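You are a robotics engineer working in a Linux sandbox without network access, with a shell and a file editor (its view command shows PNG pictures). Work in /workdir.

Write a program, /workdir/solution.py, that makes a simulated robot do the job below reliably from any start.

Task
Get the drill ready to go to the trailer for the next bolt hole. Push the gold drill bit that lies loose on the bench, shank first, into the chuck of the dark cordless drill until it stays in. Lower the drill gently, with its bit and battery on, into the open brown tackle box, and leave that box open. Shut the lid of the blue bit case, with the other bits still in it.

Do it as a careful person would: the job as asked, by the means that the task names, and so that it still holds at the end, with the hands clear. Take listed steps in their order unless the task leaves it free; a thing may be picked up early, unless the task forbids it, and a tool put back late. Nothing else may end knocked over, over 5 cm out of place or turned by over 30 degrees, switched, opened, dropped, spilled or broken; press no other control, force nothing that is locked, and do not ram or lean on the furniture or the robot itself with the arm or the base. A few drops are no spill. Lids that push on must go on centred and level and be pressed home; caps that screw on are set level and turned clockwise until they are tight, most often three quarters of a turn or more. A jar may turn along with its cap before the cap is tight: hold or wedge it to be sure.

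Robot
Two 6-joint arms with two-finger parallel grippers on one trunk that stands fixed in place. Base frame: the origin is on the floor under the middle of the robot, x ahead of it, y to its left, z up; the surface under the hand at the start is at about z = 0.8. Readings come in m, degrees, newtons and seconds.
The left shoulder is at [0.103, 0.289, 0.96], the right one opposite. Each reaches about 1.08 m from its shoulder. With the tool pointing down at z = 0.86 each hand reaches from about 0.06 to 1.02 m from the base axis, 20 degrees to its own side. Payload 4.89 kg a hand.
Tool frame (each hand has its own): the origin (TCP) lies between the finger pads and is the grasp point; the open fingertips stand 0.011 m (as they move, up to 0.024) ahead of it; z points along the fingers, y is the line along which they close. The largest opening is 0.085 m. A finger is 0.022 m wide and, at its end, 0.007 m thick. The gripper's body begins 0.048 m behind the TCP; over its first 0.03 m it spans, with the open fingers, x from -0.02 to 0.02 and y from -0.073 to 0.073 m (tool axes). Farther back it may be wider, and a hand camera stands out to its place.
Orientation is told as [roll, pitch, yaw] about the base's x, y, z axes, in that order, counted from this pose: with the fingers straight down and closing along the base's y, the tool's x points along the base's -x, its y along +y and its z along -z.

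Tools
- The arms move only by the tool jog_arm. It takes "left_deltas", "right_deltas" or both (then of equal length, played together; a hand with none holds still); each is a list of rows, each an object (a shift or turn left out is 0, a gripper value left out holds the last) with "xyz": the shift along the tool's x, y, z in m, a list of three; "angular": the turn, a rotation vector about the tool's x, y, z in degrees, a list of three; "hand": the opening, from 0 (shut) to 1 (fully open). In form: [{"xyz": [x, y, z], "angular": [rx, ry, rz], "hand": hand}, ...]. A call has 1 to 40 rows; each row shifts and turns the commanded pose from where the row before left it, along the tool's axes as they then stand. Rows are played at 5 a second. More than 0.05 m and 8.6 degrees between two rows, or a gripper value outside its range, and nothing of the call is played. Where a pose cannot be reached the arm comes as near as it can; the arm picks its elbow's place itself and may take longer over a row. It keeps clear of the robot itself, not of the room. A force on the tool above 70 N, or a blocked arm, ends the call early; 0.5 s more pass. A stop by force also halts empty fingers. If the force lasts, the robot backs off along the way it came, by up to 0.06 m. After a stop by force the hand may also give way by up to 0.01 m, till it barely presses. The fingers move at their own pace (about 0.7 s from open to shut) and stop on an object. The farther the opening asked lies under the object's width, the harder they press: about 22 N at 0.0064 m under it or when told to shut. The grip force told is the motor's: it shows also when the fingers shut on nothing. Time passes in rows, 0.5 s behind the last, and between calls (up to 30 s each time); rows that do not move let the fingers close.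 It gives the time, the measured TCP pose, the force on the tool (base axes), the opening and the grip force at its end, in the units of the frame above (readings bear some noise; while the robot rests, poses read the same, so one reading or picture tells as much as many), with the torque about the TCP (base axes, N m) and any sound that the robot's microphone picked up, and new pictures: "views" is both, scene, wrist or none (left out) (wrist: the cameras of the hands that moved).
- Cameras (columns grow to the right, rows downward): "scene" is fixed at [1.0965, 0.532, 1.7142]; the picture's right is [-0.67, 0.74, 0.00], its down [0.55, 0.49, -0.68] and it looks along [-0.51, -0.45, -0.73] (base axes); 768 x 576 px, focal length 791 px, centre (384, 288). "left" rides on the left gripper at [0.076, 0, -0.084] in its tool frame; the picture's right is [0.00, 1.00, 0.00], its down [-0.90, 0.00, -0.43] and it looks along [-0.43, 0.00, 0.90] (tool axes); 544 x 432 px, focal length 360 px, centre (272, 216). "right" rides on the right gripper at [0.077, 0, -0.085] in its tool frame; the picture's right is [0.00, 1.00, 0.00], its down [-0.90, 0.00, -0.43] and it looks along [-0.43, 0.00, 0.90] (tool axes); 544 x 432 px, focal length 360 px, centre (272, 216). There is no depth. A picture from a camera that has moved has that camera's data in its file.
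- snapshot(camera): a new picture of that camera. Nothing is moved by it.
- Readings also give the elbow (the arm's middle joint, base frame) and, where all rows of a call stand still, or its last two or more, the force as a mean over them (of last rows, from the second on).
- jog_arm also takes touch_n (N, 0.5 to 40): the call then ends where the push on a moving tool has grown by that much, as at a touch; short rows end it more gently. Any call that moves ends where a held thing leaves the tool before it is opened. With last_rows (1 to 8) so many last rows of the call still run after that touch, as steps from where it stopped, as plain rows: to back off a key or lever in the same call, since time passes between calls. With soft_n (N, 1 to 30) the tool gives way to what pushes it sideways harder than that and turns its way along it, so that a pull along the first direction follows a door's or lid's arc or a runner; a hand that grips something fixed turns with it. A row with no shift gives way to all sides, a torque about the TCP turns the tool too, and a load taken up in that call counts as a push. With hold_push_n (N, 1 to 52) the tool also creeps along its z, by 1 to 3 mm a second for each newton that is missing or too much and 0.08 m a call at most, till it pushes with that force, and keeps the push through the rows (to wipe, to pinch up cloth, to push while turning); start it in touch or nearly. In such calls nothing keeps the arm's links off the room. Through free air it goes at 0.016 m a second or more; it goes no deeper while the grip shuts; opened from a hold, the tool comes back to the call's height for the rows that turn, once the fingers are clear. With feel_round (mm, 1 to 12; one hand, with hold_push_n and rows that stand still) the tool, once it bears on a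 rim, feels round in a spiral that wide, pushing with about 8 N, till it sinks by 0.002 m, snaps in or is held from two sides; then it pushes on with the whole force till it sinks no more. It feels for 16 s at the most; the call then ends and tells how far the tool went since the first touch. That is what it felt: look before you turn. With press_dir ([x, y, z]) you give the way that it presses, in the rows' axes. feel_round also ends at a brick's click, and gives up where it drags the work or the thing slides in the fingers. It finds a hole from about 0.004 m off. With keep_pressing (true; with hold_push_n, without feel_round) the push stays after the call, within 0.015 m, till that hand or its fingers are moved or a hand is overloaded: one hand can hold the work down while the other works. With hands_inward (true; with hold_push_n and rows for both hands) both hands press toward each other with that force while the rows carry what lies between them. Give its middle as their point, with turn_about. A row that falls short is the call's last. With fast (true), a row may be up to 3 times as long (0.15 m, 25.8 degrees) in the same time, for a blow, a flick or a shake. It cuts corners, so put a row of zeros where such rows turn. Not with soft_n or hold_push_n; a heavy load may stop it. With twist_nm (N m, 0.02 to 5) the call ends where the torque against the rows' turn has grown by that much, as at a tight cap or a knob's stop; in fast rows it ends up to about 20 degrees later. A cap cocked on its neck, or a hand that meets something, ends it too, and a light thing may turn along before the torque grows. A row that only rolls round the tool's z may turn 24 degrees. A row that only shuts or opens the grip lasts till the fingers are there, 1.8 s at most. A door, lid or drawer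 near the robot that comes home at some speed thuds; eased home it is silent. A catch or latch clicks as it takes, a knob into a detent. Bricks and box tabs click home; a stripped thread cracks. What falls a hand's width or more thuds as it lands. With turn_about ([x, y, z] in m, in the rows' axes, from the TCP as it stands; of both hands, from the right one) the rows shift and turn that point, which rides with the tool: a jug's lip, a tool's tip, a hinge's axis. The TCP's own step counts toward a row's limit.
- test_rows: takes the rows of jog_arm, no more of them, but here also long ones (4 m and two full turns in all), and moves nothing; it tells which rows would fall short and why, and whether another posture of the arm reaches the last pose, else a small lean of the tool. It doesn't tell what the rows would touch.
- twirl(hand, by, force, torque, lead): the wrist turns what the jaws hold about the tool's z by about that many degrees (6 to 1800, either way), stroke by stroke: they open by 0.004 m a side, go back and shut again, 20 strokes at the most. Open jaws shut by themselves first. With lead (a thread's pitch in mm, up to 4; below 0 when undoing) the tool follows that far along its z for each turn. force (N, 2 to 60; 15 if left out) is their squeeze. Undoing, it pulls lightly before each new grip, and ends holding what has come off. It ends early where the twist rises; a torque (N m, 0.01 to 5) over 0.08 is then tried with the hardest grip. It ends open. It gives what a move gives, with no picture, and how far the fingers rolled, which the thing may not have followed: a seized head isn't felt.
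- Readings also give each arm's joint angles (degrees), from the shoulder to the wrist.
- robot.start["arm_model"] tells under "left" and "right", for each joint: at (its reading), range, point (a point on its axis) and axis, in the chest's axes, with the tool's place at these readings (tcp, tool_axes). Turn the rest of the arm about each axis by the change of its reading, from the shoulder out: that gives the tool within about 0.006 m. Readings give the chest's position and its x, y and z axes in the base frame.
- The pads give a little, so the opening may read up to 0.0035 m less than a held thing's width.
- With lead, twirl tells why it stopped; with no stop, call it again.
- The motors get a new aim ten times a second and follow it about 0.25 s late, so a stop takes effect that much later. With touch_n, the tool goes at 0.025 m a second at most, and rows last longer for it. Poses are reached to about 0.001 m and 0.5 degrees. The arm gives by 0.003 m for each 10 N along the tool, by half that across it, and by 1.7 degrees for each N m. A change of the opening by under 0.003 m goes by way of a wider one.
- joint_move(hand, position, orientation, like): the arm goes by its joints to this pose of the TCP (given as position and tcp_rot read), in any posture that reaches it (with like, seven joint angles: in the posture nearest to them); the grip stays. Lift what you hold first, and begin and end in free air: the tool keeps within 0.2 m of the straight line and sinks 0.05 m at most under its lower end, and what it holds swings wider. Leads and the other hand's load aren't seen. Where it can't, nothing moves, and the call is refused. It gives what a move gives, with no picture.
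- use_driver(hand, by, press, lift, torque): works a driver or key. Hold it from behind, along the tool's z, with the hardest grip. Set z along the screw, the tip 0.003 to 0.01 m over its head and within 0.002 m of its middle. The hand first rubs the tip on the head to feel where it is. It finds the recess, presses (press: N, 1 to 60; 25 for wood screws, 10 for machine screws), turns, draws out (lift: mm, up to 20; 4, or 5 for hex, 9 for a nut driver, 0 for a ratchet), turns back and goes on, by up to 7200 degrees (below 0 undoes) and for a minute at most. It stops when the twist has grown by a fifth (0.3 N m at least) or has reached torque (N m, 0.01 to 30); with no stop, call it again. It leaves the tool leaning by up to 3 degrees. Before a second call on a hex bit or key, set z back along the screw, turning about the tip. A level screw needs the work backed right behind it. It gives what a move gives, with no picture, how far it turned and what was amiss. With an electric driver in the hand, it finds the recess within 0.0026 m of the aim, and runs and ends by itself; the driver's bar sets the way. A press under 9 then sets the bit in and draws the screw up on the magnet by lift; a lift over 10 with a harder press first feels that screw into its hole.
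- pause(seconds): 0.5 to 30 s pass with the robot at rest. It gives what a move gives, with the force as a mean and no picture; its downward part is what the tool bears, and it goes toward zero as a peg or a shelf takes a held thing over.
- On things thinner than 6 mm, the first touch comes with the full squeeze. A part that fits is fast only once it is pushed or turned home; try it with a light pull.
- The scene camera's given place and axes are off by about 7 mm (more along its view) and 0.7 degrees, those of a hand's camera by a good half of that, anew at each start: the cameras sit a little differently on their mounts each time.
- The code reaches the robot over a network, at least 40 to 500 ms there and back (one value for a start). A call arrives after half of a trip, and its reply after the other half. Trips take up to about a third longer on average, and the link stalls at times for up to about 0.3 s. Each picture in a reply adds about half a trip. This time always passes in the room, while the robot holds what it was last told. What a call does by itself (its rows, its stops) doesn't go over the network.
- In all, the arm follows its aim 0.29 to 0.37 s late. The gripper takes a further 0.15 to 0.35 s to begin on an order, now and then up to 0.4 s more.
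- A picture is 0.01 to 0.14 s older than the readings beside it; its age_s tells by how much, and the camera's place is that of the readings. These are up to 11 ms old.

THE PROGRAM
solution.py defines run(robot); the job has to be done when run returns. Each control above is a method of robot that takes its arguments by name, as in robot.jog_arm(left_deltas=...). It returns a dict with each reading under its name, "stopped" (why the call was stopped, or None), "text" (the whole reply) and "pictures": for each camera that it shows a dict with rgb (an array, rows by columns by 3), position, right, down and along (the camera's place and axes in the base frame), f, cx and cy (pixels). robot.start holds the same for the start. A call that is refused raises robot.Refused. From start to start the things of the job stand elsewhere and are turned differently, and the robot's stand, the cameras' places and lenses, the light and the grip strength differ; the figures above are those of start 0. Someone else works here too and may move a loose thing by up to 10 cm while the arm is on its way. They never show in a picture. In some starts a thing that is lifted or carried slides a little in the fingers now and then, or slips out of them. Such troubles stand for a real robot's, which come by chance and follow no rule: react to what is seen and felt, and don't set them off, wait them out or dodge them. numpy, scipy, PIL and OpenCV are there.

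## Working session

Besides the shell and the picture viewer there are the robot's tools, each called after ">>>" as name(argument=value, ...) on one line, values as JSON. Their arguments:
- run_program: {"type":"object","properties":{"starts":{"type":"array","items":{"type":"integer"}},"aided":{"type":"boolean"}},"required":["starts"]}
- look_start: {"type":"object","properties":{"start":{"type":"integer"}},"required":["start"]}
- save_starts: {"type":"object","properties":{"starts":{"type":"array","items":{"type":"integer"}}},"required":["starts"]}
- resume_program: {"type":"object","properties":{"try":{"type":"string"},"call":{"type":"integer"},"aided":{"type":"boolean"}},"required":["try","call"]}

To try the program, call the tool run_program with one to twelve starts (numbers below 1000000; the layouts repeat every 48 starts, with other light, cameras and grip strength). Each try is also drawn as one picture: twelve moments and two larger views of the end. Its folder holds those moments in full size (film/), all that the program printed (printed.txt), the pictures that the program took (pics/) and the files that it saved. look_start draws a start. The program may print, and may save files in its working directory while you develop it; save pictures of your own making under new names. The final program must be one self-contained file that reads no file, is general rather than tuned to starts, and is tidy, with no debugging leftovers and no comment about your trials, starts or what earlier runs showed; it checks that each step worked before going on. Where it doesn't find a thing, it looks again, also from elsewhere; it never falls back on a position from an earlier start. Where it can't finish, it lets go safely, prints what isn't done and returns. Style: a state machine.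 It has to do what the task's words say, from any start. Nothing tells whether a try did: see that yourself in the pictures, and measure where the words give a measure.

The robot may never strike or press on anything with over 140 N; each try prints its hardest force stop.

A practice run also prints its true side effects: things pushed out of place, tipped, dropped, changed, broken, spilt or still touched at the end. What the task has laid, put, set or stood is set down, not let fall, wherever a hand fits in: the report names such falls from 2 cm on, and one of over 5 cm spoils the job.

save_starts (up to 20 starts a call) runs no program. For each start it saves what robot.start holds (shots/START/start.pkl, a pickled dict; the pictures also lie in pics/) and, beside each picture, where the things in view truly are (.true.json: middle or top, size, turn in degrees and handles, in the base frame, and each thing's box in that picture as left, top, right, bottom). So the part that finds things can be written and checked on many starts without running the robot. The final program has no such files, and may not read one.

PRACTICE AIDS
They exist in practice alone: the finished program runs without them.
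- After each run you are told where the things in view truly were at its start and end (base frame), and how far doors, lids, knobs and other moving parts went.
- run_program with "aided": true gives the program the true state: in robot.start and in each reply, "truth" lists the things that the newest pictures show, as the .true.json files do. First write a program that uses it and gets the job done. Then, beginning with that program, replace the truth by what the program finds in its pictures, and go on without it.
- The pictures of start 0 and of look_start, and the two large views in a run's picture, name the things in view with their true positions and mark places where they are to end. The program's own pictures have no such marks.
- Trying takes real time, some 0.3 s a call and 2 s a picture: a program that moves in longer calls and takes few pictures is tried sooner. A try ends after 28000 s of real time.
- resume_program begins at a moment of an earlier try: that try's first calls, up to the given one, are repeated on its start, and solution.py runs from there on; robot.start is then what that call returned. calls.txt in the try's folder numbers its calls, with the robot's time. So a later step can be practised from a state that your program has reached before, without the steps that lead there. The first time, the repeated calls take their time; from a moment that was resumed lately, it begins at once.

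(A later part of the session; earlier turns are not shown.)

```bash
cd /workdir; ls; ls src tools tmp | head -150; wc -l src/*
```

```text
pics
runs
shots
solution.py
src
start0
tmp
tools
src:
a_geometry.py
b_arm.py
c_things.py
d_plan.py
e_driver.py
f_views.py
g_find.py
h_tasks.py
i_lookout.py
j_job.py

tmp:
a.png
b.png
b1.py
c1.py
c2.py
c3.py
c4.py
c5.py
c6.py
c7.py
c8.py
c9.py
d1.py
d2.py
d3.py
d4.py
d5.py
dirs
e1.py
e2.py
e3.py
e4.py
ends_048.png
ends_055.png
f1.py
f2.py
f3.py
final_v1.py
final_v2.py
held.png
ins.py
lab.pkl
layouts.pkl
lid.png
m.png
m0.png
m1.png
m12.png
m24.png
m36.png
o1.py
o1.txt
o2.txt
p1.py
p10.py
p11.py
p11_a0.txt
p11_a1.txt
p11_b0.txt
p11_b1.txt
p11_c0.txt
p11_c1.txt
p11a.txt
p11b.txt
p12.py
p13.py
p14.py
p14_0.txt
p14_1.txt
p15.py
p15_0.txt
p15_1.txt
p16.py
p17.py
p18.py
p19.py
p2.py
p20.py
p21.py
p22.py
p23.py
p3.py
p4.py
p5.py
p6.py
p7.py
p8.py
p9.py
q1.png
q1.py
q10.py
q11.py
q12.py
q13.png
q13.py
q14.py
q15.png
q15.py
q16.py
q2.png
q2.py
q3.png
q3.py
q4.py
q5.py
q6.py
q7.py
q8.py
q9.py
r1.py
r2.py
r3.py
r3b.py
r3c.py
r3d.py
r3e.png
r3e.py
r3f.py
r3g.py
r3h.py
r3i.png
r3i.py
r4.py
r5.py
r6.py
r7.py
s1.py
s2.py
signs.pkl
src_before_job
src_v2
src_v3
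src_v4
src_v5
src_v6
src_v7
src_v8
stowings.pkl
two.png
x1.py
x10.py
x2.py
x3.py
x4.py
x5.py
x6.py
x7.py
   133 src/a_geometry.py
    95 src/b_arm.py
   115 src/c_things.py
   155 src/d_plan.py
   100 src/e_driver.py
   234 src/f_views.py
   313 src/g_find.py
   310 src/h_tasks.py
   281 src/i_lookout.py
   389 src/j_job.py
  2125 total
```

```bash
cd /workdir; cat src/j_job.py
```

```text
# ======================================================================================
# The job as a state machine: each state is a method that returns the next one.
# ======================================================================================

MOST_SETBACKS, MOST_STEPS = 14, 120
SHUT_ANGLE = 4.0
GIVE = 0.0002  # about how far the arm yields to a newton
PROBES = [apply(turn(EZ, angle), radius * EX) for radius, step in ((0, 360), (0.003, 60), (0.0056, 30))
          for angle in range(0, 360, step)]
LEANING_TIP = np.array([0, -0.004, BIT_LENGTH - CHUCK_DEPTH + 0.001])  # of a bit that is loose in the chuck
BACKWARDS = pose(np.outer(np.arange(6) * -0.01, EZ))
DEEPER = pose(0.005 * EZ)  # a bit that stands free is taken farther from the fingertips than one that lies


class Job(Lookout):
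    """`fast`, `stowed` and `shut` tell which of the three steps are done; `way_out` holds, for a hand
    in a tight place, the track by which it leaves."""

    def __init__(self, robot):
        super().__init__(robot)
        self.setbacks, self.way_out = 0, {hand: [] for hand in HANDS}
        self.take = self.leave = self.bit_plan = None
        self.fumbled = self.snapped = self.fast = self.stowed = self.shut = False

    def run(self):
        state = self.get_ready
        for _ in range(MOST_STEPS):
            try:
                state = state()
            except Exception as trouble:
                print(f"Setback: {trouble}")
                self.setbacks += 1
                state = self.recover
            if state is None or self.setbacks > MOST_SETBACKS + 4:
                break
        self.finish()

    # ---- Getting the picture and deciding ----

    def get_ready(self):
        """Lifts both hands above all that may stand on the bench and opens them."""
        for hand in HANDS:
            self.lead(hand, [pose((SAFE_HEIGHT - self.tool(hand)[2, 3]) * EZ) @ self.tool(hand)], 1.0)
            self.grip(hand, FULL_OPENING)
        return self.survey

    def survey(self):
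        """Finds all things anew, and with them how much of the job is done."""
        hands, self.stowed = self.free_hands(), False
        if self.scene is None:
            views = self.explore(LOOKOUTS[0] + LOOKOUTS[1 + self.setbacks % 2] * (self.setbacks > 0))
        else:
            views = self.look_round(hands, LOOKOUTS[0])
        missing = set(self.locate_all(hands, views)) - {"bit"}
        if self.load is not None:
            return self.decide
        if missing:
            self.scene, self.setbacks = None, self.setbacks + 2
            raise Setback("not found: " + ", ".join(missing))
        self.scene = replace(self.scene, fitted=self.scene.bit is None and self.sees_bit_in_chuck(views))
        if self.fast and not self.scene.fitted:
            self.fast = False
            raise Setback("the bit is not seen in the chuck")
        self.stowed = self.fast and self.boxed("drill")
        return self.decide

    def decide(self):
        """Chooses the next step. What is still in a hand after a setback is first set down."""
        giving_up = self.setbacks >= MOST_SETBACKS
        if self.holds("bit"):
            return self.lay_bit_down
        if self.holds("drill"):
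            self.leave = self.scene.best_leaving(self.take, self.fumbled or giving_up)
            return self.carry_drill
        self.park(*HANDS)
        if giving_up or (self.stowed and self.shut):
            return None
        if self.stowed:
            return self.shut_case
        if self.scene.fitted and not self.fast and self.scene.drill.rest == ON_BACK:
            return self.retake_bit
        self.setbacks += 4 * (self.scene.bit is None and not self.scene.fitted)
        move = self.scene.best_move()
        if move is not None:
            self.take, self.leave = move
            return self.take_drill
        self.bit_plan = self.scene.best_bit_grasp()[1] if self.scene.drill.rest == ON_BACK else None
        if self.bit_plan is None:
            raise Setback("no way to go on was found")
        return self.pick_bit

    def recover(self):
        """Sees whether the load is still held and backs out of where the trouble was. Later plans avoid
        that place, until trouble with both hands parked shows that no other plan is left."""
        if self.load is not None:
            self.force(self.load.hand)
            if self.opening(self.load.hand) < (0.02 if self.holds("drill") else 0.004):
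                self.load = None
        if self.scene is not None:
            away = [(hand, self.tool(hand)) for hand in HANDS if gap(self.tool(hand), PARKED[hand])[0] > 0.05]
            self.scene = replace(self.scene, mishaps=(*self.scene.mishaps, *away) if away else ())
        for hand in HANDS:
            try:
                self.back_out(hand, touch_n=14)
            finally:
                self.way_out[hand] = []
        return self.get_ready if self.scene is None else self.survey

    def enter(self, hand, track):
        """Goes down a track that leads away from a tight place, and keeps it as the way out."""
        self.way_out[hand] = track
        self.glide(hand, track[::-1])

    def back_out(self, hand, touch_n=8):
        """Leaves a tight place by the way that was kept for it."""
        if len(self.way_out[hand]):
            self.glide(hand, self.rest_of(hand, self.way_out[hand]), touch_n + DRILL_WEIGHT * self.holds("drill"))
        self.way_out[hand] = []

    # ---- The bit ----

    def pick_bit(self):
        """Pinches the lying bit, after two close looks on the way down to it."""
        hand, track = self.bit_plan
        planned = self.scene.bit
        self.grip(hand, BIT_OPENING)
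        self.go(hand, track[-1])
        view = self.look(hand)
        self.check_scene(other_hand(hand), [view])
        for lowest in (1, 0):
            bit = refined(self.scene.bit, [view], self.hulls_but("bit"), reaches=(14, 8, 4, 3))
            self.note(shank_first(bit, [view], self.hulls_but("bit")))
            if bit.support < LEAST_SUPPORT or shift_between(self.scene.bit, planned) > 0.015:
                raise Setback("the bit does not lie as it was taken to")
            way = self.scene.bit.frame @ inverse(planned.frame) @ track
            self.way_out[hand] = way
            self.glide(hand, way[:0:-1] if lowest else way[1::-1])
            self.settle(hand, way[lowest])
            view = self.look(hand) if lowest else None
        self.pinch_bit(hand, inverse(self.tool(hand)) @ self.scene.bit.frame)
        self.back_out(hand)
        return self.present_bit

    def pinch_bit(self, hand, held):
        """Shuts the fingers on the bit, which they centre between them."""
        self.grip(hand, 0)
        if not 0.005 < self.opening(hand) < 0.013:
            self.grip(hand, BIT_OPENING)
            raise Setback("the fingers missed the bit")
        self.load = Load(hand, "bit", pose(-held[1, 3] * EY) @ held)

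    def lay_bit_down(self):
        """Puts the bit back on the bench, from where it can be taken with a known hold."""
        hand = self.load.hand
        self.park(other_hand(hand))
        track = self.scene.best_bit_place(hand, self.load.pose)
        if track is None:
            raise Setback("there is no place for the bit")
        self.go(hand, track[-1])
        self.enter(hand, track[1:])
        self.follow(hand, [pose(-0.002 * EZ) @ track[0]], step=0.002, touch_n=3)
        self.grip(hand, 0.013, BIT_OPENING)
        self.load = None
        self.back_out(hand)
        return self.survey

    def present_bit(self):
        """Brings the bit's shank in front of the chuck."""
        hand, axis = self.load.hand, self.scene.drill.frame[:3, 2]
        self.park(other_hand(hand))
        cost, tool = self.scene.best_insertion(hand, self.load.pose, self.tool(hand))
        if not np.isfinite(cost):
            raise Setback("the chuck is out of reach")
        self.go(hand, pose(STAND_OFF * axis) @ tool)
        self.check_scene(other_hand(hand), [self.look(hand)])
        return self.insert_bit

    def find_chuck(self, idle):
        """The chuck's pose, from slanting views of its hole that lie far apart."""
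        drill, views = self.scene.drill.frame, []

        def cost_of(rays):
            level = [unit(np.cross(ray, drill[:3, 2])) for ray in (rays, *[view.frame[:3, 2] for view in views])]
            off_slant = np.maximum(np.abs(rays @ drill[:3, 2] + 0.76) - 0.12, 0)
            return 25 * off_slant + sum(5 * np.abs(level[0] @ earlier) for earlier in level[1:])

        for count in range(4):
            views += self.look_at(idle, drill[:3, 3], cost_of)
            chuck = centred_on_hole(drill, views)
            if count and chuck is not None:
                return chuck
        raise Setback("the chuck's hole is not seen")

    def insert_bit(self):
        """Lowers the shank into the chuck; where it lands on the rim, it lifts it and tries a little beside."""
        hand = self.load.hand
        chuck = self.find_chuck(other_hand(hand))
        self.park(other_hand(hand))
        axis, clear, rim = chuck[:3, 2], 0.018, 0.0
        mouth = aimed(chuck[:3, 3], axis, self.load_frame()[:3, 0]) @ inverse(self.load.pose)
        self.enter(hand, raised(mouth, [clear, STAND_OFF], axis))
        for aside in PROBES:
            aim = pose(chuck[:3, :3] @ aside) @ mouth
            self.settle(hand, pose(clear * axis) @ aim)
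            self.way_out[hand] = raised(aim, np.arange(-0.03, STAND_OFF, 0.01), axis)
            if not self.follow(hand, [pose(-(CHUCK_DEPTH + 0.008) * axis) @ aim], step=0.002, touch_n=3):
                raise Setback("the bit went past the chuck")
            self.push_in(hand, axis, 4.5, steps=25)
            height = (self.tool(hand) - aim)[:3, 3] @ axis
            if rim - height > CHUCK_DEPTH / 2:
                return self.press_bit
            rim = max(rim, height)
            clear = rim + 0.006
            self.follow(hand, [pose((clear - height) * axis) @ self.tool(hand)], step=0.003)
        raise Setback("the bit missed the chuck's mouth")

    def push_in(self, hand, axis, newtons, steps):
        """Inches against an axis, giving way to side forces, up to a force or a snap; tells whether it snapped."""
        side = np.zeros(3)
        for _ in range(steps):
            force = self.inch(hand, -0.0012 * axis + GIVE * side)
            side = force - (force @ axis) * axis
            if "snap" in self.reading["text"] or force @ axis > newtons:
                break
        return "snap" in self.reading["text"]

    def retake_bit(self):
        """Takes hold of a bit that stands in the chuck but has not been tried there."""
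        held = inverse(bit_grasps(BIT_RESTS[0])[0][0] @ DEEPER) @ BIT_RESTS[0]
        loose = replace(self.scene, fitted=False)
        options = {hand: loose.best_insertion(hand, held, self.tool(hand)) for hand in HANDS}
        hand = min(HANDS, key=lambda hand: options[hand][0])
        track = pose(-CHUCK_DEPTH * loose.drill.frame[:3, 2]) @ options[hand][1] @ BACKWARDS
        self.grip(hand, BIT_OPENING)
        self.go(hand, track[-1])
        self.enter(hand, track)
        self.pinch_bit(hand, held)
        self.scene, self.snapped = loose, False
        return self.try_bit

    def press_bit(self):
        """Pushes the bit home, unless it slides through the fingers first."""
        hand, axis = self.load.hand, self.scene.drill.frame[:3, 2]
        self.way_out[hand] = raised(self.tool(hand), np.arange(0, 0.07, 0.01), axis)
        self.snapped = self.push_in(hand, axis, 20, steps=8)
        return self.try_bit if self.snapped else self.press_tip

    def press_tip(self):
        """Lets go of the bit, presses on its tip with the side of the shut fingers and takes hold again."""
        hand, held, drill = self.load.hand, self.load.pose, self.scene.drill.frame
        holding, axis = self.tool(hand), drill[:3, 2]
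        on_tip = pose(apply(drill, LEANING_TIP + PAD_HALF_WIDTH * EZ), holding[:3, :3]) @ pose(-0.006 * EZ)
        self.grip(hand, BIT_OPENING)
        self.load, track = None, line(holding, pose(0.02 * axis) @ on_tip)
        self.way_out[hand] = track
        self.glide(hand, track)
        self.grip(hand, 0)
        if not self.follow(hand, [pose(-0.006 * axis) @ on_tip], step=0.002, touch_n=3):
            raise Setback("the fingers missed the bit's tip")
        self.snapped = self.push_in(hand, axis, 20, steps=12)
        self.follow(hand, track[-1:], step=0.003)
        self.grip(hand, BIT_OPENING)
        self.enter(hand, [holding @ DEEPER, *track])
        self.pinch_bit(hand, inverse(DEEPER) @ held)
        return self.try_bit

    def try_bit(self):
        """Tries the bit with a light pull, a firmer one if no snap was heard, and lets go of it."""
        hand, axis = self.load.hand, self.scene.drill.frame[:3, 2]
        self.way_out[hand] = raised(self.tool(hand), np.arange(0, 0.07, 0.01), axis)
        deepest = self.tool(hand)[:3, 3]
        while self.inch(hand, 0.001 * axis) @ axis > (-1.8 if self.snapped else -3.5):
            if (self.tool(hand)[:3, 3] - deepest) @ axis > 0.006:
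                raise Setback("the bit does not stay in the chuck")
        self.inch(hand, -0.001 * axis)
        self.grip(hand, BIT_OPENING)
        self.load, self.fast, self.scene = None, True, replace(self.scene, bit=None, fitted=True)
        self.way_out[hand] = self.tool(hand) @ BACKWARDS
        self.back_out(hand)
        return self.survey

    # ---- The drill ----

    def take_drill(self):
        """Grips the drill's handle, clear of the trigger, and lifts it."""
        hand, grip = self.take.hand, self.take.grip
        self.grip(hand, grip.opening)
        self.go(hand, self.take.empty[-1])
        views = self.check_scene(other_hand(hand), [self.look(hand)])
        self.note(refined(self.scene.drill, views, self.hulls_but("drill"), reaches=(6, 4, 3), firmness=5))
        self.take = take = least([self.scene.hold(hand, grip, self.scene.drill), (50, self.take)])[1]
        self.enter(hand, take.empty)
        self.settle(hand, take.empty[0])
        self.grip(hand, 0)
        if abs(self.opening(hand) - grip.width) > 0.006:
            self.grip(hand, grip.opening)
            raise Setback("the fingers missed the drill's handle")
        self.load, self.way_out[hand], self.fumbled = Load(hand, "drill", inverse(grip.tool)), take.loaded, False
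        self.back_out(hand)
        if self.force(hand)[2] > -0.6 * DRILL_WEIGHT:
            raise Setback("the drill did not come up")
        return self.carry_drill

    def carry_drill(self):
        """Brings the drill over its new place and makes sure that this is still free."""
        hand = self.load.hand
        self.park(other_hand(hand))
        self.go(hand, self.leave.loaded[-1])
        self.check_scene(other_hand(hand))
        self.allow_for_slide(hand, self.leave)
        return self.set_drill_down

    def allow_for_slide(self, hand, leave):
        """Tells by the torque how far the drill has slid sideways in the fingers, and shifts the way down
        to where it and the arm have the most room."""
        tool = self.tool(hand)
        taken = tool @ inverse(leave.grip.tool)
        felt = tool[:3, 3] + np.cross(self.reading[hand + "_torque"], EZ) / DRILL_WEIGHT
        slid = (felt - apply(taken, DRILL_BALANCE)) * (1, 1, 0)
        if np.linalg.norm(slid) > 0.007:
            self.load = replace(self.load, pose=inverse(tool) @ pose(slid) @ taken)
            space = self.scene.space(hand, leave.grip.width, skip=["drill"], low=True,
                                     load=self.scene.drill_spheres(self.load.pose))
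            shifts = pose(np.outer(np.linspace(-1, 0, 6), slid))
            shift = shifts[space.room_at(shifts[:, None] @ leave.loaded).min(axis=1).argmax()]
            self.leave = replace(leave, empty=shift @ leave.empty, loaded=shift @ leave.loaded)

    def set_drill_down(self):
        """Lowers the drill until its weight is off the hand, and only then lets go. It may touch down
        early, as it may have slid in the fingers."""
        hand, leave, self.fumbled = self.load.hand, self.leave, True
        self.enter(hand, leave.loaded[4:])
        self.way_out[hand] = leave.loaded
        self.follow(hand, [*leave.loaded[3::-1], pose(-0.012 * EZ) @ leave.loaded[0]], step=0.002, touch_n=5)
        if not any(self.inch(hand, -0.0012 * EZ)[2] > -1.5 for _ in range(50)):
            raise Setback("nothing took the drill's weight")
        self.grip(hand, *np.linspace(leave.grip.width + 0.002, leave.grip.opening, 5))
        self.load, self.way_out[hand] = None, leave.empty
        self.note(leave.drill)
        self.back_out(hand)
        return self.survey

    # ---- The case ----

    def shut_case(self):
        """Pushes the lid over, then feels and looks that it lies flat on the case."""
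        case = self.scene.case
        tracks, own = lid_tracks(case)
        costs = np.array([own + shortage(self.scene.space(hand, 0, skip=["case"], touched=case.blocks[:1])
                                         .room_at(tracks).min(axis=1)) for hand in HANDS])
        if not np.isfinite(costs.min()):
            raise Setback("the case's lid is out of reach")
        h, k = np.unravel_index(costs.argmin(), costs.shape)
        hand, track = HANDS[h], tracks[k]
        self.grip(hand, 0)
        self.go(hand, track[0])
        self.check_scene(other_hand(hand), [self.look(hand)])
        self.enter(hand, track[2::-1])
        self.way_out[hand] = track[::-1]
        self.glide(hand, track[3:-1], touch_n=8)
        self.follow(hand, [pose(-0.006 * EZ) @ track[-1]], step=0.002, touch_n=5)
        height = self.tool(hand)[2, 3] - track[-1][2, 3]
        self.way_out[hand] = raised(self.tool(hand), [0, 0.04, 0.08])
        self.note(Thing("case", (*case.place[:3], 0.0)))
        self.back_out(hand)
        self.grip(hand, FULL_OPENING)
        following = self.survey()
        self.shut = abs(height) < 0.004 and abs(self.scene.case.place[3]) < SHUT_ANGLE
        if not self.shut:
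            raise Setback("the case's lid is not shut")
        return following

    # ---- The end ----

    def finish(self):
        """Sets down, right where it is, what could not be put anywhere else, and tells how far the job got."""
        if self.load is not None:
            hand, start = self.load.hand, self.tool(self.load.hand)
            if self.follow(hand, [pose((BENCH_Z - start[2, 3]) * EZ) @ start], step=0.005, touch_n=8):
                self.grip(hand, FULL_OPENING if self.holds("drill") else BIT_OPENING)
                self.follow(hand, [self.tool(hand) @ pose(-0.08 * EZ)], step=0.005, touch_n=8)
        done = {"put the bit into the chuck": self.fast, "lower the drill into the box": self.stowed,
                "shut the bit case": self.shut}
        undone = [step for step, is_done in done.items() if not is_done]
        print("Not done: " + "; ".join(undone) + "." if undone else "The job is done.")


def run(robot):
    Job(robot).run()
```

```bash
cd /workdir; cat src/h_tasks.py; cat src/e_driver.py
```

```text
# ======================================================================================
# Grasps and places: the ways to do each step, and which of them has the most room.
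# ======================================================================================

BIT_OPENING, STAND_OFF, ARMS_APART = 0.026, 0.045, 0.025
MOVE_COST = 9.0
HANDLE_MIDDLE = np.array([0, -0.109, -0.114])


def other_hand(hand):
    return HANDS[hand == "left"]


def hand_over(hand, x, y, z, yaw, pitch):
    """A tool pose for the left hand, or its mirror image for the right hand."""
    side = -INWARD[hand]
    return pose((x, side * y, z)) @ turn(EZ, side * yaw) @ turn(EY, -pitch) @ pose(rotation=TOOL_DOWN)


PARKED = {hand: hand_over(hand, 0.30, 0.44, 1.38, -42, 18) for hand in HANDS}


def raised(poses, heights, way=EZ):
    """Poses shifted by each of several distances, along a new last axis."""
    return pose(np.multiply.outer(heights, way)) @ poses[..., None, :, :]


def shortage(room):
    """The cost of having little room."""
    return np.where(room < 0, np.inf, 6 * np.maximum(1 - room / 0.008, 0) + 2 * np.maximum(1 - room / 0.025, 0))


def least(options):
    """The cheapest of (cost, result) pairs; the result is None if none has a finite cost."""
    return min([(np.inf, None), *options], key=lambda pair: pair[0])


def cheapest(costs, check, tries=12):
    """Puts options, cheapest first, to a check that gives a further cost and a result; it tries more
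    of them while none has passed. Gives the least total cost and its result."""
    best = (np.inf, None)
    for count, flat in enumerate(np.argsort(costs, axis=None)[:5 * tries]):
        index = np.unravel_index(flat, costs.shape)
        if costs[index] < best[0] - 3.5 and (count < tries or np.isinf(best[0])):
            more, result = check(*index)
            best = least([best, (costs[index] + more, result)])
    return best


def bit_grasps(bit):
    """Tool poses that pinch the lying bit, and a cost for each."""
    grasps, costs = [], []
    for (side, far), (tilt, askew), (along, off) in itertools.product(
            ((1, 0), (-1, 5)), ((0, 0), (8, 0.5), (-8, 1)), ((0.056, 0), (0.046, 0.5), (0.068, 1), (0.082, 4))):
        spot = apply(bit, along * EZ) + (0.001 - BIT_RADIUS + PAD_HALF_WIDTH * np.sin(np.radians(abs(tilt)))) * EZ
        grasps.append(aimed(spot, -EZ, -side * bit[:3, 2]) @ turn(EY, side * tilt) @ pose(-fingertip(0.009) * EZ))
        costs.append(far + askew + off)
    return np.array(grasps), np.array(costs)


@dataclass(frozen=True)
class Grip:
    """A hold on the drill's handle: the tool's pose and the way by which it leaves, in the drill's frame;
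    how far that way goes; the handle's width there, and the fingers' opening before they shut."""

    tool: np.ndarray
    way: np.ndarray
    reach: float
    width: float
    opening: float


def handle_grip(around, lean, facing, short, veer, *sizes):
    """The grip that comes down the z of a frame in the handle, leaning and stopping short of its origin."""
    tool = around @ turn(EX, -lean) @ aimed((0, 0, 0), -EZ, -facing * EY) @ pose(-short * EZ)
    return Grip(tool, (around @ turn(EX, -veer))[:3, 2], *sizes)


FRONT_GRIP = handle_grip(pose(HANDLE_MIDDLE), 14.5, 1, 0.016, 3, 0.13, 0.044, 0.062)
GRIPS = [FRONT_GRIP] + [handle_grip(pose((0, -0.104, -0.105)) @ turn(EX, -3.6) @ turn(EY, roll),
                                    lean, facing, 0.0, lean, 0.09, 0.067, FULL_OPENING)
                        for roll in (-90, 90) for facing in (-1, 1) for lean in (8, 18)]


@dataclass(frozen=True)
class Hold:
    """How a hand gets to the drill and takes it from a place, or leaves it there: the tool's tracks
    away from that place, empty and loaded."""

    hand: str
    grip: Grip
    drill: Thing
    empty: np.ndarray
    loaded: np.ndarray


def box_places(box, roll, pitch):
    """Places of the drill on its back in the box, by yaw and shift; its poses as it touches down there
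    with a tilt from which it rights itself; and the gaps that it leaves to the walls."""
    points = np.vstack(DRILL_HULLS + [spindle((BIT_LENGTH - CHUCK_DEPTH, BIT_RADIUS))])
    lying = DRILL_RESTS[ON_BACK]
    pivot = apply(lying, HANDLE_MIDDLE) * (1, 1, 0) + BENCH_Z * EZ
    tilted = turn(EY, roll, pivot) @ turn(EX, pitch, pivot) @ lying
    tilted = pose((BOX_FLOOR - apply(tilted, points)[:, 2].min()) * EZ) @ tilted
    yaws = np.arange(0, 360, 8)
    spread = apply(turn(EZ, yaws), np.vstack([apply(lying, points), apply(tilted, points)]))[..., :2]
    low, high = spread.min(axis=1)[:, None], spread.max(axis=1)[:, None]
    shifts = np.array(list(itertools.product(np.arange(-5, 6) * 0.011, np.arange(-2, 3) * 0.012)))
    gaps = ((BOX_X - BOX_WALL, BOX_Y - BOX_WALL) - (high - low) / 2 - np.abs(shifts)).min(axis=2)
    spots = (shifts - (low + high) / 2) @ box.frame[:2, :2].T + box.frame[:2, 3]
    places = np.dstack([spots, np.broadcast_to(box.place[2] + yaws[:, None], gaps.shape)])
    return places, placed(places) @ tilted, gaps


def lid_tracks(case):
    """Tracks of the shut fingers that come down behind the case's lid and push it shut, and a cost for each.
    The fingertips lead, keep to one spot of the lid and avoid its tab, so that its edge does not catch on them."""
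    tip, tracks, costs = fingertip(0), [], []
    arc = apply(case_lid(np.linspace(case.place[3], 0, 17)), (0.12, 0, 0.005)) - PAD_HALF_WIDTH * EX
    behind = apply(case_lid(case.place[3]), (0.16, 0, 0.03))[0] - PAD_HALF_WIDTH
    start = np.array([min(behind, arc[0][0]), 0, arc[0][2]]) + 0.015 * EZ * (case.place[3] < 85)
    spots = np.array([start + 0.08 * EZ, start + 0.04 * EZ, start, *arc])
    for (aside, off), (lean, askew), (lead, blunt), facing in itertools.product(
            ((0.052, 0), (-0.052, 0), (0, 3)), ((0, 0), (20, 1), (-20, 1)), ((26, 0), (13, 2), (0, 5)), (1, -1)):
        higher = 0.00015 * abs(lean) + PAD_HALF_WIDTH * np.sin(np.radians(lead))
        tools = aimed(spots + (0, aside, higher), -(turn(EX, lean) @ turn(EY, -lead))[:3, 2], facing * EX)
        tracks.append(case.frame @ tools @ pose(-tip * EZ))
        costs.append(off + askew + blunt)
    return np.array(tracks), np.array(costs)


@dataclass(frozen=True)
class Scene:
    """The things as last seen. `bit` is None while no loose bit is seen;
    `fitted` tells whether it stands in the chuck; `mishaps` lists hands and where they came to grief."""

    wood: Thing
    box: Thing
    case: Thing
    drill: Thing
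    bit: Thing = None
    fitted: bool = False
    mishaps: tuple = ()

    def drill_blocks(self, drill):
        return drill.blocks + moved([BIT_BLOCK] * self.fitted, drill.frame @ SEATED)

    def drill_spheres(self, frame=np.eye(4)):
        return carried(np.vstack([DRILL_SPHERES] + [carried(BIT_SPHERES, SEATED)] * self.fitted), frame)

    def space(self, hand, opening, other=None, skip=(), extra=(), low=False, touched=(), load=()):
        """The room for one arm, with the other one parked or at a given pose. With `low`, the fingers
        and the load may meet the bench top."""
        partner = other_hand(hand)
        top, *blocks = self.wood.blocks + self.box.blocks + list(extra)
        blocks += grown(arm_blocks(partner, PARKED[partner] if other is None else other), ARMS_APART)
        blocks += [] if "case" in skip else self.case.blocks
        blocks += [] if "drill" in skip else self.drill_blocks(self.drill)
        return Space(hand, blocks + [top] * (not low), opening, load, [top] * low + list(touched),
                     [tool for whose, tool in self.mishaps if whose == hand])

    def over_bench(self, points):
        """How far, as seen from above, points lie from the bench's end and from the backboard, box and case."""
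        below = points * (1, 1, 0) + (BENCH_Z + 0.01) * EZ
        gaps = sphere_gaps(below[:, None], 0.0, self.wood.blocks[1:] + self.box.blocks + self.case.blocks)
        return np.minimum(gaps.min(axis=1), apply(inverse(self.wood.frame), points)[:, 0])

    def best_insertion(self, hand, held, start):
        """The cost and the tool pose that holds the bit's end in the chuck's mouth, coming from a pose."""
        tools = self.drill.frame @ turn(EZ, np.arange(0, 360, 10)) @ inverse(held)
        track = raised(tools, [-CHUCK_DEPTH - 0.004, 0, STAND_OFF], self.drill.frame[:3, 2])
        track = np.concatenate([track, track[:, :1] @ pose(-0.045 * EZ)], axis=1)
        travel = np.abs(joints_for(hand, tools) - joints_for(hand, start[None])).max(axis=1)
        costs = shortage(self.space(hand, BIT_OPENING).room_at(track).min(axis=1)) + np.nan_to_num(travel / 90) ** 2
        return costs.min(), tools[costs.argmin()]

    def best_bit_grasp(self):
        """The cost, and the hand and its track up from the lying bit, such that it can be put into the chuck."""
        if self.bit is None:
            return np.inf, None
        grasps, own = bit_grasps(self.bit.frame)
        spaces = [self.space(hand, BIT_OPENING, low=True) for hand in HANDS]

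        def check(h, k):
            cost, _ = self.best_insertion(HANDS[h], inverse(grasps[k]) @ self.bit.frame, grasps[k])
            track, room = spaces[h].escape(grasps[k] @ pose(-0.02 * EZ), EZ, 0.06 * np.isfinite(cost))
            return cost + shortage(room) / 2, (HANDS[h], np.array([grasps[k], *track]))

        return cheapest(own + np.array([shortage(space.room_at(grasps)) for space in spaces]), check, tries=30)

    def best_bit_place(self, hand, held):
        """The track up from a free place on the bench where a hand can lay the bit down; None if there is none."""
        grid = list(itertools.product(np.arange(0.08, 0.4, 0.04), np.arange(-0.5, -0.05, 0.04), range(0, 360, 30)))
        tracks = raised(self.wood.frame @ placed(grid) @ BIT_RESTS[0] @ inverse(held), np.arange(5) * 0.025)
        room = self.space(hand, BIT_OPENING, low=True, load=carried(BIT_SPHERES, held)).room_at(tracks).min(axis=1)
        costs = shortage(room - 0.01) + 4 * np.linalg.norm(tracks[:, 0, :2, 3] - self.drill.frame[:2, 3], axis=1)
        costs[self.in_box(tracks[:, 0], (0, 0, 0))] = np.inf
        return tracks[costs.argmin()] if np.isfinite(costs.min()) else None

    def handling_costs(self, hand, grip, frames):
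        """Rough costs of holding the drill at poses."""
        nose = self.drill_spheres(inverse(grip.tool))[[0, -2, -1] if self.fitted else [0]]
        space = self.space(hand, grip.opening, skip=["drill"], low=True, load=nose)
        afar = joints_for(hand, frames @ pose(grip.reach * grip.way) @ grip.tool)
        return shortage(np.where(np.isnan(afar).any(axis=1), -1, space.room_at(frames @ grip.tool)))

    def hold(self, hand, grip, drill, frame=None):
        """The cost and the tracks of taking or leaving the drill; `frame` is its pose in the hand there."""
        tool, inside = (drill.frame if frame is None else frame) @ grip.tool, self.in_box(drill.frame)
        slim = grown(self.drill_blocks(drill), -0.009 if frame is None else -0.014)
        empty, room = self.space(hand, grip.opening, skip=["drill"], extra=slim, low=True).escape(
            tool, drill.frame[:3, :3] @ grip.way, grip.reach + 0.07 * inside)
        load = self.drill_spheres(inverse(grip.tool)) - (0, 0, 0, 0.014 * (drill is self.drill))
        loaded, more = self.space(hand, grip.width, skip=["drill"], low=True, load=load).escape(
            tool, EZ, 0.21 if inside else 0.06)
        return shortage(min(room, more)), Hold(hand, grip, drill, empty, loaded)

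    def in_box(self, frames, point=HANDLE_MIDDLE):
        """Whether a point of a thing, as a rule the drill's handle, is in the box at poses."""
        return np.all(np.abs(apply(inverse(self.box.frame) @ frames, point)[..., :2]) < (BOX_X, BOX_Y), axis=-1)

    def best_stowing(self, hand, grip=FRONT_GRIP):
        """The cost and the hold of leaving the drill in the box."""
        costs, options = [], []
        for roll, pitch in itertools.product((0, 7, -7, 13, -13, 18, -18), (0, 4, -4, 8, -8)):
            places, frames, gaps = box_places(self.box, roll, pitch)
            tilt = (roll / 6) ** 2 + (pitch / 3) ** 2
            cost = np.where(gaps > 0.008, tilt + np.maximum(0.024 - gaps, 0) * 300, np.inf)
            tried = cost < min(costs, default=np.inf) + 6
            cost[tried] += self.handling_costs(hand, grip, frames[tried])
            cost[~tried] = np.inf
            for yaw, shift in enumerate(cost.argmin(axis=1)):
                costs.append(cost[yaw, shift])
                options.append((Thing("drill", tuple(places[yaw, shift])), frames[yaw, shift]))
        return cheapest(np.array(costs), lambda k: self.hold(hand, grip, *options[k]))

    def bench_places(self, rest):
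        """Free places for the drill on the near part of the bench, and a cost for each. A loose bit
        that is not seen is taken to lie under the drill."""
        grid = list(itertools.product(np.arange(0.05, 0.42, 0.045), np.arange(-0.52, -0.05, 0.045), range(0, 360, 20)))
        frames = self.wood.frame @ placed(grid) @ pose(-apply(DRILL_RESTS[rest], HANDLE_MIDDLE) * (1, 1, 0))
        own = self.drill_spheres()
        spheres = apply(frames @ DRILL_RESTS[rest], own[:, :3])
        along = apply(inverse(self.wood.frame), spheres[:, spheres[0, :, 2] < BENCH_Z + 0.05])[..., 0]
        others = self.wood.blocks[1:] + self.case.blocks + self.box.blocks
        if not self.fitted:
            others += grown(self.drill.blocks, 0.02) if self.bit is None else grown(self.bit.blocks, 0.01)
        room = sphere_gaps(spheres, own[:, 3], others).min(axis=1) - 0.01
        on_bench = (along.min(axis=1) > 0.025) & (along.max(axis=1) < 0.45)
        free = (room > 0) & on_bench & ~self.in_box(frames @ DRILL_RESTS[rest])
        yaws = np.degrees(np.arctan2(frames[:, 1, 0], frames[:, 0, 0]))
        drills = [Thing("drill", tuple(place), rest) for place in np.column_stack([frames[:, :2, 3], yaws])[free]]
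        return drills, 3 * np.maximum(1 - room[free] / 0.05, 0)

    def takes(self):
        """For each hand and grip with which the drill can be taken where it lies, the cost and the hold."""
        takes = [self.hold(hand, grip, self.drill) for hand in HANDS for grip in GRIPS]
        return [(cost, hold) for cost, hold in takes if np.isfinite(cost)]

    def best_restaging(self, takes, stowing):
        """The cost of moving the drill on the bench and doing the rest from there, and the two holds of
        that move. A drill that lies on its side is first stood upright, from where it can be laid on its back."""
        rest = ON_BACK if self.drill.rest in (ON_BACK, UPRIGHT) else UPRIGHT
        takes = [(cost, take) for cost, take in takes if rest == UPRIGHT or take.grip is FRONT_GRIP]
        drills, crowded = self.bench_places(rest)
        if not drills or not takes:
            return np.inf, None
        frames = np.array([drill.frame for drill in drills])
        later = replace(self, fitted=self.fitted or rest == ON_BACK)
        onward = np.array([later.handling_costs(hand, FRONT_GRIP, frames) + (stowing[hand][0] if rest == ON_BACK else 0)
                           for hand in HANDS])
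        usable = np.isfinite(onward).any(axis=0)
        costs = np.full((len(takes), len(drills)), np.inf)
        for row, (cost, take) in zip(costs, takes):
            row[usable] = MOVE_COST + cost + self.handling_costs(take.hand, take.grip, frames[usable])

        def check(k, place):
            take, drill = takes[k][1], drills[place]
            cost, leave = self.hold(take.hand, take.grip, drill)
            if np.isfinite(cost):
                cost += later.hold(HANDS[onward[:, place].argmin()], FRONT_GRIP, drill)[0] / 2
            if np.isfinite(cost) and rest == ON_BACK and self.bit is not None:
                cost += replace(self, drill=drill).best_bit_grasp()[0]
            return cost, (take, leave)

        return cheapest(costs + crowded + onward.min(axis=0), check)

    def stowings(self):
        """For each hand, the cost and the hold of leaving the fitted drill in the box."""
        return {hand: replace(self, fitted=True).best_stowing(hand) for hand in HANDS}

    def best_leaving(self, take, bench_only):
        """The hold of leaving the drill that is already in the hand: in the box, else on the bench."""
        stowing = self.stowings()
        ready = self.fitted and self.drill.rest == ON_BACK and not bench_only
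        return least([stowing[take.hand]] * ready + [(50, self.hold(take.hand, take.grip, self.drill)[1])]
                     + [(cost, move[1]) for cost, move in [self.best_restaging([(0, take)], stowing)] if move])[1]

    def best_move(self):
        """The two holds of the drill's next move, or None if the bit should be fitted first or nothing can be done."""
        fitted, stowing = replace(self, fitted=True), self.stowings()
        best = (np.inf, None)
        if self.drill.rest == ON_BACK:
            best = least([(cost + stowing[take.hand][0], (take, stowing[take.hand][1]))
                          for cost, take in fitted.takes()])
            if not self.fitted:
                best = (best[0] + self.best_bit_grasp()[0], None)
        if best[0] > MOVE_COST + least(stowing.values())[0] + 6:
            best = least([best, self.best_restaging(self.takes(), stowing)])
        return best[1]
# ======================================================================================
# The robot's controls, in terms of poses.
# ======================================================================================

TOUCHED = "force on the tool changed"


class Setback(Exception):
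    """A step did not work out; the state machine looks again and decides anew."""


def pieces(start, poses, length, degrees):
    """Poses split into stretches of about a length or a turn."""
    steps = [max(np.divide(gap(a, b), (length, degrees))) for a, b in zip([start, *poses], poses)]
    shares = np.cumsum(steps) * np.ceil(sum(steps)) / (sum(steps) + 1e-6)
    return np.split(np.asarray(poses), 1 + np.nonzero(np.diff(shares.astype(int)))[0])


class Driver:
    """Moves the arms along poses and keeps the newest readings. `drift` corrects a hand's readings
    by what its last picture told of its pose."""

    def __init__(self, robot):
        self.robot, self.reading = robot, robot.start
        self.drift = {hand: np.eye(4) for hand in HANDS}

    def tool_as_read(self, hand):
        angles = Rotation.from_euler("xyz", self.reading[hand + "_tcp_rot"], degrees=True)
        return pose(self.reading[hand + "_position"], angles.as_matrix() @ TOOL_DOWN)

    def tool(self, hand):
        return self.drift[hand] @ self.tool_as_read(hand)

    def opening(self, hand):
        return self.reading[hand + "_gripper_width"]

    def force(self, hand):
        """The mean force on the tool at rest."""
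        self.reading = self.robot.pause(seconds=0.8)
        return np.array(self.reading[hand + "_mean force"])

    def jog(self, hand, rows, **options):
        """Plays rows; gives the reason for a stop, or None."""
        for first in range(0, len(rows), 40):
            self.reading = self.robot.jog_arm(**{hand + "_deltas": rows[first:first + 40]}, **options)
            if self.reading["stopped"]:
                return self.reading["stopped"]
        return None

    def follow(self, hand, poses, step=0.04, angle=7.5, **options):
        """Leads the tool through poses, easing in and out; gives the reason for a stop, or None."""
        track = [self.tool(hand)]
        for goal in poses:
            track.extend(line(track[-1], goal, step / 8, angle / 8))
        rows_to = np.cumsum([0] + [max(np.divide(gap(a, b), (step, angle))) for a, b in zip(track, track[1:])])
        marks, here = [], 0.0
        while here < rows_to[-1] - 1e-6:
            here += min(1.0, 0.35 + 0.5 * here, 0.25 + 0.4 * (rows_to[-1] - here))
            marks.append(min(np.searchsorted(rows_to, here - 1e-6), len(track) - 1))
        rows = []
        for a, b in zip([0] + marks, marks):
            rows.append({"xyz": apply(inverse(track[a]), track[b][:3, 3]).tolist(),
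                         "angular": turn_between(track[a], track[b]).tolist()})
        return self.jog(hand, rows + [{}], **options)

    def lead(self, hand, poses, length=0.25, **options):
        """Follows poses piece by piece, so that errors do not add up. A stop is a setback, but a touch
        only if it is felt twice: a load that shifts in the fingers gives a jolt as well."""
        track = np.vstack([line(a, b) for a, b in zip([self.tool(hand), *poses], poses)])
        for piece in pieces(self.tool(hand), track, length, 250 * length):
            stop = self.follow(hand, piece, **options)
            if stop and TOUCHED in stop:
                stop = self.follow(hand, self.rest_of(hand, piece), **options)
            if stop or np.any(np.greater(gap(self.tool(hand), piece[-1]), (0.015, 5))):
                raise Setback(stop or f"the {hand} hand fell short")

    def rest_of(self, hand, track):
        """The part of a track that still lies ahead of a hand."""
        nearest = np.argmin([np.dot(gap(self.tool(hand), step), (1, 0.002)) for step in track])
        return track[min(nearest + 1, len(track) - 1):]

    def glide(self, hand, poses, touch_n=5):
        """Follows poses slowly through a tight place; a touch is a setback."""
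        self.lead(hand, poses, 0.06, step=0.005, angle=1.5, touch_n=touch_n)

    def settle(self, hand, goal, within=0.0007):
        """Takes out what a move has left of the way to its goal."""
        for _ in range(3):
            if np.any(np.greater(gap(self.tool(hand), goal), (within, 600 * within))):
                self.glide(hand, [goal])

    def inch(self, hand, shift):
        """A small step in the base's axes; gives the mean force after it."""
        stop = self.jog(hand, [{"xyz": (shift @ self.tool(hand)[:3, :3]).tolist()}] + [{}] * 4)
        if stop:
            raise Setback(stop)
        return np.array(self.reading[hand + "_mean force"])

    def grip(self, hand, *openings):
        self.jog(hand, [{"hand": float(np.clip(opening / FULL_OPENING, 0, 1))} for opening in openings] + [{}])
```

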